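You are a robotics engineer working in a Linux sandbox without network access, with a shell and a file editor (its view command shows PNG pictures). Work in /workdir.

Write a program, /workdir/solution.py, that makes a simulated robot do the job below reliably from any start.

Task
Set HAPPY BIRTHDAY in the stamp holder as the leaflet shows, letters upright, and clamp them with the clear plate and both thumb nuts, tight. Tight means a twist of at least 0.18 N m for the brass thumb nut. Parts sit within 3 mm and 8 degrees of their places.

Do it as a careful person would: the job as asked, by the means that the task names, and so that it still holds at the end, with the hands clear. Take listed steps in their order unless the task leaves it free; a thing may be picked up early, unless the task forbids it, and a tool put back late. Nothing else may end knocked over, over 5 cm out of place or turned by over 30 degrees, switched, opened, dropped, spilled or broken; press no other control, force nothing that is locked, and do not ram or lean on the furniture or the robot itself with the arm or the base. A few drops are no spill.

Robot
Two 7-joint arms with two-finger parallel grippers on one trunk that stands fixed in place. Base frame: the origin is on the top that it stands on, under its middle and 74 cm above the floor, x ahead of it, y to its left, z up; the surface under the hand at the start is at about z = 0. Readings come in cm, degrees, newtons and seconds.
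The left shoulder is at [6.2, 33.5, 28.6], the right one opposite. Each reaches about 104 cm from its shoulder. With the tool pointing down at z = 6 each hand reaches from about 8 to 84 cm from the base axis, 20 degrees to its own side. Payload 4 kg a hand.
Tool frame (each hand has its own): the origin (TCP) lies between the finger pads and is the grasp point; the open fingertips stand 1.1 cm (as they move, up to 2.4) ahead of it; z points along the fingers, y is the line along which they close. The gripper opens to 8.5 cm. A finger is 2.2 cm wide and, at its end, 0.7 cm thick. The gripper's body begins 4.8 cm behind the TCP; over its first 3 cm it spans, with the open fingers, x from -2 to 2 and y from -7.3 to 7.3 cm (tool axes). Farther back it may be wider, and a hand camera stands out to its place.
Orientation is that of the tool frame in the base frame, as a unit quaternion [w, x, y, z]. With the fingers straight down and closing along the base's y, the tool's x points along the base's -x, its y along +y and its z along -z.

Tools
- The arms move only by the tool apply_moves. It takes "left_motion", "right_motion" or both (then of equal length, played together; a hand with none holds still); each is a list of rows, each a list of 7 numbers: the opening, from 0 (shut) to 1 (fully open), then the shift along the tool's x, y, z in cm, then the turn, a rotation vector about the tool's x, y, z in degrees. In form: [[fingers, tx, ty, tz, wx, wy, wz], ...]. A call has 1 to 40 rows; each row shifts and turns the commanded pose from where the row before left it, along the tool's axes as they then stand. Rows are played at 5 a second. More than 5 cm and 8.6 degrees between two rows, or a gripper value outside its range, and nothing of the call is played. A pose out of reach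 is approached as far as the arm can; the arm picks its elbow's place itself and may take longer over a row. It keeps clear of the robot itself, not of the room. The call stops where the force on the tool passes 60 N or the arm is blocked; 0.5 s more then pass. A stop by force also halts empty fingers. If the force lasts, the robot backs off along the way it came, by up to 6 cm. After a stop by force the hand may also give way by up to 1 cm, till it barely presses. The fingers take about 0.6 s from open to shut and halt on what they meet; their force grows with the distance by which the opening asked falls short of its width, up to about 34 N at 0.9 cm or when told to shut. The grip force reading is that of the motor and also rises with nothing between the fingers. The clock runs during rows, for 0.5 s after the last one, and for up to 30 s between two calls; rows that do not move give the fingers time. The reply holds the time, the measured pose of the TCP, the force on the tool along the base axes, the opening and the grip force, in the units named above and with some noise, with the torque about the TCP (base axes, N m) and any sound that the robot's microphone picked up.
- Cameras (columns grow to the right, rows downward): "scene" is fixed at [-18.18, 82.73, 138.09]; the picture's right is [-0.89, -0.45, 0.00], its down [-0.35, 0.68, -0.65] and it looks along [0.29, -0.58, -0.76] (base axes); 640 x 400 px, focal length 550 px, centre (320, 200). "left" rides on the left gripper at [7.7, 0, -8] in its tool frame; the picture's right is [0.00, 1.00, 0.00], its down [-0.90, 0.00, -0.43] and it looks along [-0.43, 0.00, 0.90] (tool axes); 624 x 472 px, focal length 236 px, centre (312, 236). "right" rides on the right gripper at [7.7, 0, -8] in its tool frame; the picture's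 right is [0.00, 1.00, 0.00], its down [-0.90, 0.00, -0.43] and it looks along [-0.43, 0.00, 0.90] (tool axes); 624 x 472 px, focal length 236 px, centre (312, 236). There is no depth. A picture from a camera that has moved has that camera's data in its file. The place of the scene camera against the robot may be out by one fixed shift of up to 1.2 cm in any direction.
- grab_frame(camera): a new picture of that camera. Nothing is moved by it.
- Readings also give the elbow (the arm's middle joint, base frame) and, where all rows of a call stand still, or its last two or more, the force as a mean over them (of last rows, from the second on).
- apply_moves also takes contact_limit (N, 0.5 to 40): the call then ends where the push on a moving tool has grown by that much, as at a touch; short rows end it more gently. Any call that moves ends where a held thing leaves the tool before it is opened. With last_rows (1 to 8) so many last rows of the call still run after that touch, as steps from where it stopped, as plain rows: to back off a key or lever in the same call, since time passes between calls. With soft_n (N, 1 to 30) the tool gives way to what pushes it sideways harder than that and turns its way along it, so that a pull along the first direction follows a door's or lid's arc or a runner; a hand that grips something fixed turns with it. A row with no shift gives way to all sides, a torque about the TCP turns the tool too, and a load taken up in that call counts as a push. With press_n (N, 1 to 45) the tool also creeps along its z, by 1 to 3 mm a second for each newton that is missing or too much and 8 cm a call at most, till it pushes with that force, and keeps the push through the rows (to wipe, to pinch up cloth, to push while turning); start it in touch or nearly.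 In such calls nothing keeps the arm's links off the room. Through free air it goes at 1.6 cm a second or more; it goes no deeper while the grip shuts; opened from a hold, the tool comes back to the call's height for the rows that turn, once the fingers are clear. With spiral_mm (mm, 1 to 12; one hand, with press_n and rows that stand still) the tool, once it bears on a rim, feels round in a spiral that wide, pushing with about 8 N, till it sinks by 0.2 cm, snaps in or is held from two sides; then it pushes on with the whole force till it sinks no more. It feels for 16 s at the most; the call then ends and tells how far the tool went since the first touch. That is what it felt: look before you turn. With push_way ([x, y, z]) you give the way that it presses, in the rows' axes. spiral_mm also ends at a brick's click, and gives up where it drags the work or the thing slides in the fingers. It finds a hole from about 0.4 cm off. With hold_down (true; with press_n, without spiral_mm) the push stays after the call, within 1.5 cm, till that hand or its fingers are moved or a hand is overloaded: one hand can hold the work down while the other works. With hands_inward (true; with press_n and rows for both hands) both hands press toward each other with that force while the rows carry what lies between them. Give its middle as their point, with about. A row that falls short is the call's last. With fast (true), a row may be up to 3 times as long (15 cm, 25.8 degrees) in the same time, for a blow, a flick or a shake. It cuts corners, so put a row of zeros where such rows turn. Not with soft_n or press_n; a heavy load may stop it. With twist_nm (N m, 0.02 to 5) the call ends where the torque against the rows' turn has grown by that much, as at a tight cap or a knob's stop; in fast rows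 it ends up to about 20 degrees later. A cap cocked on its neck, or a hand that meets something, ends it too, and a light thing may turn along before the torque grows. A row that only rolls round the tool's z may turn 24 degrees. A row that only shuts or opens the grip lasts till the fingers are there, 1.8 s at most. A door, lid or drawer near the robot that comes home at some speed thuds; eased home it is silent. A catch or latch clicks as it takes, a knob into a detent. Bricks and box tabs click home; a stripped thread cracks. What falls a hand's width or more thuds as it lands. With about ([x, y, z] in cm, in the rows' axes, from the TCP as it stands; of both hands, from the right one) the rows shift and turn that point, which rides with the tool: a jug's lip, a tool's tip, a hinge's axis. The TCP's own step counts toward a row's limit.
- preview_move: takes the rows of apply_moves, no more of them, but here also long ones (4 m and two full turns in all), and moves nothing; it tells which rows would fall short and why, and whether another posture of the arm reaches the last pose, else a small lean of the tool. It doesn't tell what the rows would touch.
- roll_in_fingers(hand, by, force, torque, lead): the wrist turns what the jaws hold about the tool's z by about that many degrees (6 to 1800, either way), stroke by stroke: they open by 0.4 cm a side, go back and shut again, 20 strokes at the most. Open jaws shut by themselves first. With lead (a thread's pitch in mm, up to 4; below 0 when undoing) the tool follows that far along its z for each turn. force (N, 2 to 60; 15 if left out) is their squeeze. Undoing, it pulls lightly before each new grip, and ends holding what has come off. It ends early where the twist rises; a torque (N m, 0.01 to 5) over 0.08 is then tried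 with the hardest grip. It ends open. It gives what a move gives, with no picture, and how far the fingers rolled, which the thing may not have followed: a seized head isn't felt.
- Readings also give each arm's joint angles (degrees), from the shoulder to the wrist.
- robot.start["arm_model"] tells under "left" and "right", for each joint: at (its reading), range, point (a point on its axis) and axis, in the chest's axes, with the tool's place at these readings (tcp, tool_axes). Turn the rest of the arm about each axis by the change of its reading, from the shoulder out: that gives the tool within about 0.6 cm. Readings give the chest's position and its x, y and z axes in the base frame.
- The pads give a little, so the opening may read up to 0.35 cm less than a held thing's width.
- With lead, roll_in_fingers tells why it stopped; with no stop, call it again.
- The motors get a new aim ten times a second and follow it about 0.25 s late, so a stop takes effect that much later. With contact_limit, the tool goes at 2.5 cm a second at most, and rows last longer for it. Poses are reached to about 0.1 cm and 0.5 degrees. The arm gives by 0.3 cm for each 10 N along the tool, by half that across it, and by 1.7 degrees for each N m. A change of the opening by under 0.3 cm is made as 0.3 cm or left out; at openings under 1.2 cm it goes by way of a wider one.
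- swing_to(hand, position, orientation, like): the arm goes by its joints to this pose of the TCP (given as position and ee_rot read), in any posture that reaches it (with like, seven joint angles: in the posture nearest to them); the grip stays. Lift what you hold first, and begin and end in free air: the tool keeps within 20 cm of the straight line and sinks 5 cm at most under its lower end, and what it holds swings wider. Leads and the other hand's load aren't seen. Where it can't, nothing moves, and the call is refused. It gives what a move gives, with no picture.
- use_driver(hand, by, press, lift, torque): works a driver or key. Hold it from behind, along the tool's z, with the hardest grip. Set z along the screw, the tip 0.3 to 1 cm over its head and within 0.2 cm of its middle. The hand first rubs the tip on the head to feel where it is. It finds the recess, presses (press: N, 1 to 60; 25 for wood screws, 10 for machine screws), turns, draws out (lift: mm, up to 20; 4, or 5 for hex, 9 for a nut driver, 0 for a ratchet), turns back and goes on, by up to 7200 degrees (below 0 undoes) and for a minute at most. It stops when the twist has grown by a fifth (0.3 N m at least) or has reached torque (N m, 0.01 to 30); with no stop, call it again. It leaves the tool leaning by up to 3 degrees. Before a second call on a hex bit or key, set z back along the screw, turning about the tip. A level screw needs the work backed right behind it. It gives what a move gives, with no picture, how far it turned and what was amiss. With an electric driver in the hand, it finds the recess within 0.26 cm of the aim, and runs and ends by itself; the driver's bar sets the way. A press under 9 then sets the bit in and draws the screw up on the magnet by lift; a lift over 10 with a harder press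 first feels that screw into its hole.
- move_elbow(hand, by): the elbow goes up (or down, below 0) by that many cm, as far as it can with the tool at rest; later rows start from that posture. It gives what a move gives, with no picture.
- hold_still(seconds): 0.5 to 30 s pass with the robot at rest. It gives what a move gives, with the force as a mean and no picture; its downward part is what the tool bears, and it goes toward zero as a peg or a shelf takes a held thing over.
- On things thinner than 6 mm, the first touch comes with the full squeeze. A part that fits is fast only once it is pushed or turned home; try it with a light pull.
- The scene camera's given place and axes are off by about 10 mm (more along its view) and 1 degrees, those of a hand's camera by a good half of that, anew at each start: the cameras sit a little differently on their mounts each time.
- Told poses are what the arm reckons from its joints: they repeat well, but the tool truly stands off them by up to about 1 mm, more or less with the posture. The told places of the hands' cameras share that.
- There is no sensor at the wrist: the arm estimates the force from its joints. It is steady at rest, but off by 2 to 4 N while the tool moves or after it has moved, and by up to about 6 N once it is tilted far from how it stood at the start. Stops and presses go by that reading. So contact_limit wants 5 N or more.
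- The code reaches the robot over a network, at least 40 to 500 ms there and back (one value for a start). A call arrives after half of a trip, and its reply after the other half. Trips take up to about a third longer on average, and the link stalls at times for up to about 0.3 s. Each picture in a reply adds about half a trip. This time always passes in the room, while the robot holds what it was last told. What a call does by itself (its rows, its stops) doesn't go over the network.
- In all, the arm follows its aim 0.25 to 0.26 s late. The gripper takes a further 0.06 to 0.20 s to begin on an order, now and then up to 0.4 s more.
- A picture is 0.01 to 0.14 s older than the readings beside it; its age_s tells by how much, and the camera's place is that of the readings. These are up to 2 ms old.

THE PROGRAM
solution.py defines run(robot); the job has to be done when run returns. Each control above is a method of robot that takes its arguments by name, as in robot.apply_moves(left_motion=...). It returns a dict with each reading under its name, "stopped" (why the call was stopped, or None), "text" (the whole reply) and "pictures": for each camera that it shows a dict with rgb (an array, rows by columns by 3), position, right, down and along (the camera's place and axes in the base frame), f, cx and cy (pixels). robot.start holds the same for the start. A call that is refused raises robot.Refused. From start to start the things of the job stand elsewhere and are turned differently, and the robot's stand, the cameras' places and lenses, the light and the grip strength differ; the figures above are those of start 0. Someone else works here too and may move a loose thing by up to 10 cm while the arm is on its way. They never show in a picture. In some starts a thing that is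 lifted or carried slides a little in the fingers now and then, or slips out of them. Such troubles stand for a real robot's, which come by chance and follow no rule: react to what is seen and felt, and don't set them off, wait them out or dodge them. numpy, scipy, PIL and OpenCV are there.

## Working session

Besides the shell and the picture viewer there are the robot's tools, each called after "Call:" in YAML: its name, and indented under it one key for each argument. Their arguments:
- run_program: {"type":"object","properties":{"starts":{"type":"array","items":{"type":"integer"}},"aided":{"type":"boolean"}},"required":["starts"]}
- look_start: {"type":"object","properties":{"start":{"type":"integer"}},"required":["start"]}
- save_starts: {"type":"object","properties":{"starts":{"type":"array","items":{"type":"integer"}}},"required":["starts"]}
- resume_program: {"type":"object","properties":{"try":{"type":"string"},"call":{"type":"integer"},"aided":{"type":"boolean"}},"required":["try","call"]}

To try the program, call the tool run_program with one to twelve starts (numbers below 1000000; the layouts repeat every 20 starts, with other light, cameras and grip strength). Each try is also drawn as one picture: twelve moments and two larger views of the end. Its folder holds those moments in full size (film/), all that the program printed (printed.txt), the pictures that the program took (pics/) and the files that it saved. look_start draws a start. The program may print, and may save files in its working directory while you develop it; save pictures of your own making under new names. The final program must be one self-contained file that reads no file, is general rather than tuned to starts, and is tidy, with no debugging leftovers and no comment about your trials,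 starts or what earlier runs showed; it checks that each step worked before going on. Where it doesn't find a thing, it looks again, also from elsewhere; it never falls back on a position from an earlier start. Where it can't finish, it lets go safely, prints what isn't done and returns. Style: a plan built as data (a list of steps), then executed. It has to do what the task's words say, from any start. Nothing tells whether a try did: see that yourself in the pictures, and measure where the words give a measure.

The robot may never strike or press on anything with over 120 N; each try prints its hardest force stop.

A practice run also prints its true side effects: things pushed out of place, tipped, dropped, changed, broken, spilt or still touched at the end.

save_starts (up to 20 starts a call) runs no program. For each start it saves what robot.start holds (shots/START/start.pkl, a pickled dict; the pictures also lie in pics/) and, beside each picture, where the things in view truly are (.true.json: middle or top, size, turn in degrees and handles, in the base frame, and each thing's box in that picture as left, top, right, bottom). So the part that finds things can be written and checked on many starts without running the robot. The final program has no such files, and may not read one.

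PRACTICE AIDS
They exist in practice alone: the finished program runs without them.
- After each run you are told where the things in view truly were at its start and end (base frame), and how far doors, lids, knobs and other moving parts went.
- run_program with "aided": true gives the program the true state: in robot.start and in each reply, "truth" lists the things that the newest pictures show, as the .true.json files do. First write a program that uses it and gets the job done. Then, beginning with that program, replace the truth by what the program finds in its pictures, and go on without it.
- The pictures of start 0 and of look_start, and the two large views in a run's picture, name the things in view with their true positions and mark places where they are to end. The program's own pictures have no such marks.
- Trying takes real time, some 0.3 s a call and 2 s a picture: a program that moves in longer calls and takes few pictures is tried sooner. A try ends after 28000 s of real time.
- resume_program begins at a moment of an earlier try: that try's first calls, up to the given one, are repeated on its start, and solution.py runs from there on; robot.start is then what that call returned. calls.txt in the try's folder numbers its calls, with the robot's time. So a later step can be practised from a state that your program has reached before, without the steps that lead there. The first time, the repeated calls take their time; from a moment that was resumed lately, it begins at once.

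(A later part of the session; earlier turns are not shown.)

Call:
run_program:
  starts: [3003,3009,3017,3019,3000,3001,3006,3011]
  aided: true

```text
start 3003: the program ran to its end; ended at 955 s after 459 calls; force stops 0; side effects: none; picture: runs/019_start3003/film.png
truly, at the start (base frame, cm): letter h peg middle [31.6, 21.3, 3.5], turned -99.0 degrees; letter a peg middle [35.4, -27.7, 3.5], turned -155.0 degrees; letter p peg middle [38.7, 17.6, 3.5], turned 127.0 degrees; letter p peg middle [36.5, -22.0, 3.5], turned -14.0 degrees; letter y peg middle [24.9, 30.4, 3.5], turned 84.0 degrees; letter b peg middle [28.0, 8.6, 3.5], turned -89.0 degrees; letter i peg middle [43.1, 25.1, 3.5], turned -115.0 degrees; letter r peg middle [35.9, -6.8, 3.5], turned -37.0 degrees; letter t peg middle [39.5, 22.5, 3.5], turned -99.0 degrees; letter h peg middle [25.9, -28.5, 3.5], turned -164.0 degrees; letter d peg middle [43.0, 16.4, 3.5], turned -75.0 degrees; letter a peg middle [40.4, 8.3, 3.5], turned 34.0 degrees; letter y peg middle [26.3, -5.6, 3.5], turned 33.0 degrees; clamp plate middle [33.5, 8.0, 4.0], turned -90.0 degrees; brass thumb nut middle [26.4, 23.0, 2.4], turned -117.0 degrees; brass thumb nut middle [39.7, 4.1, 2.4], turned 4.0 degrees
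truly, at the end (base frame, cm): letter a peg middle [20.0, 3.1, 3.6], turned -91.0 degrees; letter y peg middle [20.0, 1.1, 3.6], turned -91.0 degrees; letter b peg middle [20.3, 15.0, 3.6], turned -91.0 degrees; letter i peg middle [20.3, 13.0, 3.6], turned -91.0 degrees; letter r peg middle [20.2, 11.1, 3.6], turned -91.0 degrees; letter t peg middle [20.2, 9.1, 3.6], turned -91.0 degrees; letter h peg middle [20.1, 7.1, 3.6], turned -92.0 degrees; letter d peg middle [20.1, 5.0, 3.6], turned -91.0 degrees; letter y peg middle [23.8, 4.0, 3.6], turned -91.0 degrees; clamp plate middle [21.9, 8.0, 7.2], turned -91.0 degrees; brass thumb nut middle [21.8, -1.8, 6.9], turned -132.0 degrees; letter n peg middle [22.5, -22.8, 3.7], turned -90.0 degrees; letter k peg middle [29.5, -13.6, 3.7], turned -90.0 degrees; letter e peg middle [22.5, 34.2, 3.7], turned -90.0 degrees; label feeder middle [36.1, 84.0, 3.8], turned -90.0 degrees; letter stamp leaflet middle [55.8, 5.5, 13.3], turned -89.0 degrees
r26:0.00@159 r10:0.57@4 l21:0.58@90 r9:0.79@1 l14:0.67@5 done, t=955 cpu=25

start 3009: the program ran to its end; ended at 780 s after 360 calls; force stops 0; side effects: none; picture: runs/019_start3009/film.png
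truly, at the start (base frame, cm): letter h peg middle [41.4, 17.9, 3.5], turned 29.0 degrees; letter a peg middle [43.3, -10.5, 3.5], turned 148.0 degrees; letter p peg middle [40.5, 3.5, 3.5], turned 151.0 degrees; letter p peg middle [36.0, -39.0, 3.5], turned -117.0 degrees; letter y peg middle [32.5, 20.5, 3.5], turned -74.0 degrees; letter b peg middle [39.8, -3.2, 3.5], turned 99.0 degrees; letter i peg middle [36.3, 35.5, 3.5], turned -161.0 degrees; letter r peg middle [27.1, -17.0, 3.5], turned 2.0 degrees; letter t peg middle [40.6, 13.4, 3.5], turned -51.0 degrees; letter h peg middle [26.2, -29.4, 3.5], turned -90.0 degrees; letter d peg middle [38.4, 28.3, 3.5], turned -40.0 degrees; letter a peg middle [28.3, -6.8, 3.5], turned -22.0 degrees; letter y peg middle [41.5, -18.7, 3.5], turned 75.0 degrees; clamp plate middle [33.5, -2.0, 4.0], turned -90.0 degrees; brass thumb nut middle [36.5, 17.0, 2.4], turned -90.0 degrees; brass thumb nut middle [33.6, -22.1, 2.4], turned -135.0 degrees
truly, at the end (base frame, cm): letter a peg middle [20.0, -6.9, 3.6], turned -90.0 degrees; letter p peg middle [23.9, -2.0, 3.6], turned -90.0 degrees; letter p peg middle [23.9, -4.0, 3.6], turned -89.0 degrees; letter y peg middle [23.9, -5.9, 3.6], turned -90.0 degrees; letter b peg middle [20.0, 5.0, 3.6], turned -90.0 degrees; letter h peg middle [23.8, 2.0, 3.6], turned -90.0 degrees; letter a peg middle [23.8, 0.0, 3.6], turned -90.0 degrees; letter y peg middle [20.1, -9.0, 3.6], turned -90.0 degrees; clamp plate middle [21.8, -2.1, 7.5], turned -90.0 degrees; brass thumb nut middle [22.0, -11.8, 7.2], turned 151.0 degrees; stamp holder middle [21.9, -2.0, 4.6], turned -90.0 degrees; stamp setting board middle [28.0, -2.0, 1.4], turned -90.0 degrees; letter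 k peg middle [29.5, -23.6, 3.7], turned -90.0 degrees; letter n peg middle [22.5, -32.8, 3.7], turned -90.0 degrees; letter stamp leaflet middle [56.1, -0.3, 13.3], turned -88.0 degrees; letter e peg middle [22.5, 24.2, 3.7], turned -90.0 degrees
[278] run the right nut down onto the plate: the nut sticks high over the plate
[311] run the right nut down onto the plate: the nut sticks high over the plate
[318] run the right nut down onto the plate: the nut sticks high over the plate
[325] run the right nut down onto the plate: the nut sticks high over the plate
[332] run the right nut down onto the plate: the nut sticks high over the plate
[339] run the right nut down onto the plate: the nut sticks high over the plate
[346] run the right nut down onto the plate: the nut sticks high over the plate
[353] run the right nut down onto the plate: the nut sticks high over the plate
Not done: run the right nut down onto the plate

start 3017: the program ran to its end; ended at 908 s after 464 calls; force stops 0; side effects: none; picture: runs/019_start3017/film.png
truly, at the start (base frame, cm): letter h peg middle [43.0, 13.1, 3.5], turned 29.0 degrees; letter a peg middle [37.8, -45.1, 3.5], turned 53.0 degrees; letter p peg middle [38.2, -6.4, 3.5], turned 111.0 degrees; letter p peg middle [52.7, -35.9, 3.5], turned -46.0 degrees; letter y peg middle [30.9, 31.0, 3.5], turned -176.0 degrees; letter b peg middle [49.1, -14.9, 3.5], turned 139.0 degrees; letter i peg middle [34.2, 28.2, 3.5], turned 169.0 degrees; letter r peg middle [48.7, -19.9, 3.5], turned 81.0 degrees; letter t peg middle [50.7, -5.1, 3.5], turned 168.0 degrees; letter h peg middle [47.5, -39.6, 3.5], turned -86.0 degrees; letter d peg middle [47.7, 21.9, 3.5], turned 73.0 degrees; letter a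 peg middle [51.6, 14.2, 3.5], turned -90.0 degrees; letter y peg middle [44.8, -26.3, 3.5], turned -4.0 degrees; clamp plate middle [43.5, -7.0, 4.0], turned -90.0 degrees; brass thumb nut middle [45.7, 8.2, 2.4], turned 93.0 degrees; brass thumb nut middle [50.0, 0.7, 2.4], turned -113.0 degrees
truly, at the end (base frame, cm): letter h peg middle [30.1, -8.0, 3.6], turned -91.0 degrees; letter a peg middle [30.0, -12.0, 3.6], turned -91.0 degrees; letter p peg middle [33.9, -7.1, 3.6], turned -91.0 degrees; letter p peg middle [33.9, -9.0, 3.6], turned -91.0 degrees; letter y peg middle [30.0, -13.9, 3.6], turned -91.0 degrees; letter b peg middle [30.2, 0.1, 3.6], turned -91.0 degrees; letter i peg middle [30.2, -2.0, 3.6], turned 89.0 degrees; letter r peg middle [30.2, -3.9, 3.6], turned -91.0 degrees; letter t peg middle [30.1, -5.9, 3.6], turned -91.0 degrees; letter h peg middle [34.0, -3.0, 3.6], turned -91.0 degrees; letter d peg middle [30.0, -9.9, 3.6], turned -91.0 degrees; letter a peg middle [34.0, -5.1, 3.6], turned -91.0 degrees; letter y peg middle [33.8, -11.1, 3.6], turned -91.0 degrees; clamp plate middle [32.1, -6.9, 7.2], turned -91.0 degrees; brass thumb nut middle [31.8, -16.8, 7.0], turned 155.0 degrees; brass thumb nut middle [32.2, 2.8, 6.9], turned 107.0 degrees
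[35] set the right camera right: the holder's edges do not fit the pictures
l26:0.00@171 l17:0.48@32 r14:0.68@12 l10:0.58@3 r14:0.50@4 done, t=908 cpu=24

start 3019: the program ran to its end; ended at 821 s after 443 calls; force stops 0; side effects: none; picture: runs/019_start3019/film.png
truly, at the start (base frame, cm): letter h peg middle [51.2, -3.9, 3.5], turned -38.0 degrees; letter a peg middle [36.0, -45.1, 3.5], turned 57.0 degrees; letter p peg middle [43.0, 2.2, 3.5], turned -124.0 degrees; letter p peg middle [44.7, -50.3, 3.5], turned -100.0 degrees; letter y peg middle [44.9, 12.9, 3.5], turned -5.0 degrees; letter b peg middle [38.9, -25.6, 3.5], turned -47.0 degrees; letter i peg middle [49.0, 21.6, 3.5], turned 57.0 degrees; letter r peg middle [50.4, 3.5, 3.5], turned 28.0 degrees; letter t peg middle [50.5, -9.2, 3.5], turned 57.0 degrees; letter h peg middle [31.3, -46.3, 3.5], turned 129.0 degrees; letter d peg middle [38.2, 23.3, 3.5], turned -41.0 degrees; letter a peg middle [51.5, 7.0, 3.5], turned -59.0 degrees; letter y peg middle [47.6, -27.4, 3.5], turned -172.0 degrees; clamp plate middle [43.5, -12.0, 4.0], turned -90.0 degrees; brass thumb nut middle [46.5, 7.0, 2.4], turned -90.0 degrees; brass thumb nut middle [45.7, -33.8, 2.4], turned 96.0 degrees
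truly, at the end (base frame, cm): letter h peg middle [33.9, -7.9, 3.6], turned -90.0 degrees; letter a peg middle [33.8, -10.0, 3.6], turned -90.0 degrees; letter p peg middle [33.8, -11.9, 3.6], turned -90.0 degrees; letter p peg middle [33.8, -14.0, 3.6], turned -90.0 degrees; letter y peg middle [33.8, -15.9, 3.6], turned -90.0 degrees; letter b peg middle [30.1, -4.9, 3.6], turned -90.0 degrees; letter i peg middle [30.1, -7.0, 3.6], turned -90.0 degrees; letter r peg middle [30.0, -8.9, 3.6], turned -90.0 degrees; letter t peg middle [30.0, -10.9, 3.6], turned -90.0 degrees; letter h peg middle [30.1, -12.9, 3.6], turned -90.0 degrees; letter d peg middle [30.0, -14.9, 3.6], turned -90.0 degrees; letter a peg middle [30.0, -16.9, 3.6], turned -90.0 degrees; clamp plate middle [32.0, -12.0, 7.2], turned -90.0 degrees; brass thumb nut middle [32.0, -2.1, 6.9], turned 171.0 degrees; letter n peg middle [32.5, -42.8, 3.7], turned -90.0 degrees; letter k peg middle [39.5, -33.6, 3.7], turned -90.0 degrees
r26:0.00@148 r10:0.81@4 r24:0.66@86 r10:0.81@1 r11:0.68@3 done, t=821 cpu=23

start 3000: the program ran to its end; ended at 1000 s after 541 calls; force stops 0; side effects: none; picture: runs/019_start3000/film.png
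truly, at the start (base frame, cm): letter h peg middle [43.3, 11.2, 3.5], turned 52.0 degrees; letter a peg middle [48.4, -28.8, 3.5], turned 177.0 degrees; letter p peg middle [42.1, 7.0, 3.5], turned -93.0 degrees; letter p peg middle [41.3, -38.2, 3.5], turned 57.0 degrees; letter y peg middle [37.4, 21.4, 3.5], turned -169.0 degrees; letter b peg middle [37.7, -23.5, 3.5], turned -60.0 degrees; letter i peg middle [51.0, 11.1, 1.3], turned -1.0 degrees; letter r peg middle [46.1, -22.4, 3.5], turned 33.0 degrees; letter t peg middle [37.7, 7.1, 3.5], turned -100.0 degrees; letter h peg middle [39.8, -41.6, 3.5], turned 153.0 degrees; letter d peg middle [31.1, 25.5, 3.5], turned 164.0 degrees; letter a peg middle [33.1, -6.7, 3.5], turned -52.0 degrees; letter y peg middle [30.7, -27.4, 3.5], turned -50.0 degrees; clamp plate middle [38.5, -7.0, 4.0], turned -90.0 degrees; brass thumb nut middle [46.8, -5.3, 2.4], turned -175.0 degrees; brass thumb nut middle [46.7, -12.4, 2.4], turned -154.0 degrees
truly, at the end (base frame, cm): letter h peg middle [29.0, -2.9, 3.6], turned -90.0 degrees; letter a peg middle [25.1, -12.0, 3.6], turned -90.0 degrees; letter p peg middle [29.0, -6.9, 3.6], turned -90.0 degrees; letter p peg middle [28.9, -8.9, 3.6], turned -91.0 degrees; letter y peg middle [28.9, -11.0, 3.6], turned -90.0 degrees; letter b peg middle [25.2, 0.0, 3.6], turned -90.0 degrees; letter i peg middle [25.2, -1.9, 3.6], turned -90.0 degrees; letter r peg middle [25.2, -3.9, 3.6], turned -90.0 degrees; letter t peg middle [25.2, -6.0, 3.6], turned -90.0 degrees; letter h peg middle [25.2, -7.9, 3.6], turned -91.0 degrees; letter d peg middle [25.2, -10.0, 3.6], turned -90.0 degrees; letter a peg middle [29.0, -4.9, 3.6], turned -90.0 degrees; letter y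 peg middle [25.1, -14.0, 3.6], turned -90.0 degrees; clamp plate middle [27.1, -6.9, 7.2], turned -91.0 degrees; brass thumb nut middle [27.1, 2.8, 6.9], turned 93.0 degrees; brass thumb nut middle [26.9, -16.8, 6.9], turned -178.0 degrees
r26:0.00@146 r11:0.55@3 r26:0.00@78 r11:0.44@4 r11:0.66@1 r11:0.56@3 done, t=1000 cpu=33

start 3001: the program ran to its end; ended at 1019 s after 567 calls; force stops 0; side effects: none; picture: runs/019_start3001/film.png
truly, at the start (base frame, cm): letter h peg middle [36.1, 14.2, 3.5], turned -76.0 degrees; letter a peg middle [45.8, -23.5, 2.5], turned 2.0 degrees; letter p peg middle [31.8, 6.9, 3.5], turned 161.0 degrees; letter p peg middle [26.8, -52.7, 0.8], turned 137.0 degrees; letter y peg middle [23.0, 28.7, 3.5], turned -150.0 degrees; letter b peg middle [33.6, -26.7, 3.5], turned -155.0 degrees; letter i peg middle [41.0, 21.7, 3.5], turned -174.0 degrees; letter r peg middle [40.3, -10.3, 3.5], turned 45.0 degrees; letter t peg middle [24.2, 6.4, 3.5], turned 162.0 degrees; letter h peg middle [26.5, -42.6, 3.5], turned -167.0 degrees; letter d peg middle [34.5, 19.0, 3.5], turned -132.0 degrees; letter a peg middle [41.6, -2.9, 3.5], turned -57.0 degrees; letter y peg middle [37.8, -25.6, 3.5], turned -159.0 degrees; clamp plate middle [33.5, -7.0, 4.0], turned -90.0 degrees; brass thumb nut middle [41.6, 14.7, 2.4], turned 108.0 degrees; brass thumb nut middle [41.6, -17.3, 2.4], turned -64.0 degrees
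truly, at the end (base frame, cm): letter h peg middle [23.9, -3.0, 3.6], turned -91.0 degrees; letter a peg middle [19.9, -12.0, 3.6], turned -92.0 degrees; letter p peg middle [23.8, -7.1, 3.6], turned -91.0 degrees; letter p peg middle [23.9, -9.0, 3.6], turned -91.0 degrees; letter y peg middle [20.0, -13.9, 3.6], turned -91.0 degrees; letter b peg middle [20.3, 0.1, 3.6], turned -91.0 degrees; letter i peg middle [20.2, -2.0, 3.6], turned 89.0 degrees; letter r peg middle [20.1, -3.9, 3.6], turned -91.0 degrees; letter t peg middle [20.1, -6.0, 3.6], turned -90.0 degrees; letter h peg middle [20.0, -8.0, 3.6], turned -91.0 degrees; letter d peg middle [20.0, -10.0, 3.6], turned -91.0 degrees; letter a peg middle [23.9, -5.0, 3.6], turned -91.0 degrees; letter y peg middle [23.8, -11.0, 3.6], turned -91.0 degrees; clamp plate middle [22.0, -7.0, 7.2], turned -91.0 degrees; brass thumb nut middle [22.2, 2.8, 6.9], turned 10.0 degrees; brass thumb nut middle [21.8, -16.8, 6.9], turned -87.0 degrees
r26:0.00@145 r11:0.50@4 l20:0.56@83 r11:0.61@1 l10:0.55@5 done, t=1019 cpu=37

start 3006: the program ran to its end; ended at 985 s after 548 calls; force stops 0; side effects: none; picture: runs/019_start3006/film.png
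truly, at the start (base frame, cm): letter h peg middle [33.1, 0.6, 3.5], turned -44.0 degrees; letter a peg middle [47.3, -22.5, 3.5], turned 16.0 degrees; letter p peg middle [45.2, 14.6, 3.5], turned 29.0 degrees; letter y peg middle [31.5, 34.4, 2.3], turned -169.0 degrees; letter b peg middle [27.5, -18.6, 3.7], turned -90.0 degrees; letter i peg middle [25.6, 36.5, 3.5], turned 87.0 degrees; letter r peg middle [32.9, 8.8, 3.5], turned -94.0 degrees; letter t peg middle [44.8, 1.8, 3.5], turned 120.0 degrees; letter h peg middle [48.5, -10.5, 3.5], turned 57.0 degrees; letter d peg middle [37.6, 33.4, 3.5], turned -19.0 degrees; letter a peg middle [46.2, 23.9, 3.5], turned 163.0 degrees; letter y peg middle [43.6, -8.0, 3.5], turned -16.0 degrees; clamp plate middle [38.5, 3.0, 4.0], turned -90.0 degrees; brass thumb nut middle [43.5, 18.5, 2.4], turned 94.0 degrees; brass thumb nut middle [38.6, -17.2, 2.4], turned -179.0 degrees; letter stamp leaflet middle [61.4, 6.3, 13.3], turned -90.0 degrees
truly, at the end (base frame, cm): letter h peg middle [29.0, 7.0, 3.6], turned -91.0 degrees; letter a peg middle [25.0, -2.0, 3.6], turned -91.0 degrees; letter p peg middle [28.8, 2.9, 3.6], turned -91.0 degrees; letter p peg middle [28.8, 1.0, 3.6], turned -91.0 degrees; letter y peg middle [24.9, -4.0, 3.6], turned -91.0 degrees; letter b peg middle [25.2, 10.0, 3.6], turned -91.0 degrees; letter i peg middle [25.2, 8.0, 3.6], turned -91.0 degrees; letter r peg middle [25.1, 6.1, 3.6], turned -91.0 degrees; letter t peg middle [25.0, 4.0, 3.6], turned -91.0 degrees; letter h peg middle [25.1, 2.0, 3.6], turned -91.0 degrees; letter d peg middle [25.0, 0.0, 3.6], turned -91.0 degrees; letter a peg middle [28.9, 5.0, 3.6], turned -91.0 degrees; letter y peg middle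 [28.8, -1.0, 3.6], turned -91.0 degrees; clamp plate middle [26.9, 3.0, 7.2], turned -91.0 degrees; brass thumb nut middle [27.2, 12.8, 6.9], turned 2.0 degrees; brass thumb nut middle [26.8, -6.8, 6.9], turned 146.0 degrees
l26:0.00@158 l11:0.75@3 l26:0.00@92 l12:0.37@3 l11:0.70@1 l26:0.00@10 l10:0.45@4 done, t=985 cpu=32

start 3011: the program ran to its end; ended at 1143 s after 522 calls; force stops 0; side effects: none; picture: runs/019_start3011/film.png
truly, at the start (base frame, cm): letter h peg middle [32.9, 11.3, 3.5], turned 174.0 degrees; letter a peg middle [37.5, -38.4, 3.5], turned -131.0 degrees; letter p peg middle [26.4, 11.7, 2.3], turned -171.0 degrees; letter p peg middle [25.9, -35.0, 3.5], turned 39.0 degrees; letter y peg middle [35.6, 27.8, 3.5], turned 13.0 degrees; letter b peg middle [41.6, -15.0, 3.5], turned 105.0 degrees; letter i peg middle [35.6, 35.9, 3.5], turned 145.0 degrees; letter r peg middle [41.9, -5.9, 3.5], turned 62.0 degrees; letter t peg middle [36.9, 17.0, 3.5], turned 69.0 degrees; letter h peg middle [37.3, -26.8, 3.5], turned -161.0 degrees; letter d peg middle [26.8, 37.8, 3.5], turned -5.0 degrees; letter a peg middle [41.4, 5.6, 3.5], turned 33.0 degrees; letter y peg middle [25.7, -22.2, 3.5], turned 137.0 degrees; clamp plate middle [33.5, -2.0, 4.0], turned -90.0 degrees; brass thumb nut middle [41.3, 14.0, 2.4], turned 79.0 degrees; brass thumb nut middle [33.4, -20.4, 2.4], turned 28.0 degrees
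truly, at the end (base frame, cm): letter h peg middle [24.0, 2.0, 3.6], turned -91.0 degrees; letter a peg middle [23.9, -0.1, 3.6], turned -91.0 degrees; letter p peg middle [23.9, -4.0, 3.6], turned -91.0 degrees; letter p peg middle [23.8, -2.0, 3.6], turned -92.0 degrees; letter y peg middle [23.7, -6.1, 3.6], turned -91.0 degrees; letter b peg middle [20.2, 5.1, 3.6], turned -92.0 degrees; letter i peg middle [20.2, 3.0, 3.6], turned 89.0 degrees; letter r peg middle [20.1, 1.1, 3.6], turned -91.0 degrees; letter t peg middle [20.1, -0.9, 3.6], turned -91.0 degrees; letter h peg middle [20.1, -3.0, 3.6], turned -91.0 degrees; letter d peg middle [20.0, -5.0, 3.6], turned -91.0 degrees; letter a peg middle [20.0, -6.9, 3.6], turned -91.0 degrees; letter y peg middle [19.9, -9.0, 3.6], turned -91.0 degrees; clamp plate middle [21.9, -2.0, 7.2], turned -91.0 degrees; brass thumb nut middle [22.2, 7.8, 6.9], turned -18.0 degrees; brass thumb nut middle [21.8, -11.8, 6.9], turned -12.0 degrees
r26:0.00@154 r12:0.66@6 l26:0.58@89 r18:0.72@2 l27:0.00@11 l11:0.62@4 done, t=1143 cpu=28
```

```bash
cd /workdir && ls && wc -l src/*.py
```

```text
build.sh
cal004.npy
cal1.py
data
dev.sh
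dev_collect.py
dev_proxy.py
dev_twist.py
dl.py
ed.py
explore_base.py
glyphs.pkl
lg.sh
lib0.py
meas.py
mkdata.py
mont.py
pics
rl.py
runs
shots
solution.py
src
start0
t_bench.py
t_cal.py
t_cf.py
t_col.py
t_dbg.py
t_fall.py
t_fall2.py
t_fitglyph.py
t_glyph.py
t_hi.py
t_hn.py
t_hold.py
t_hv.py
t_ik.py
t_ik2.py
t_lab.py
t_ly.py
t_map.py
t_mask.py
t_nut.py
t_parts.py
t_pf.py
t_pl.py
t_plan.py
t_side.py
t_slip.py
t_sp.py
t_tr.py
t_tw.py
vt.py
wall.py
  252 src/a_geom.py
  188 src/b_view.py
   95 src/c_holder.py
  113 src/d1_labels.py
   97 src/d2_parts.py
  122 src/d3_fallen.py
  199 src/d4_bench.py
  231 src/e_arm.py
  162 src/f_plan.py
  530 src/g_job.py
 1989 total
```

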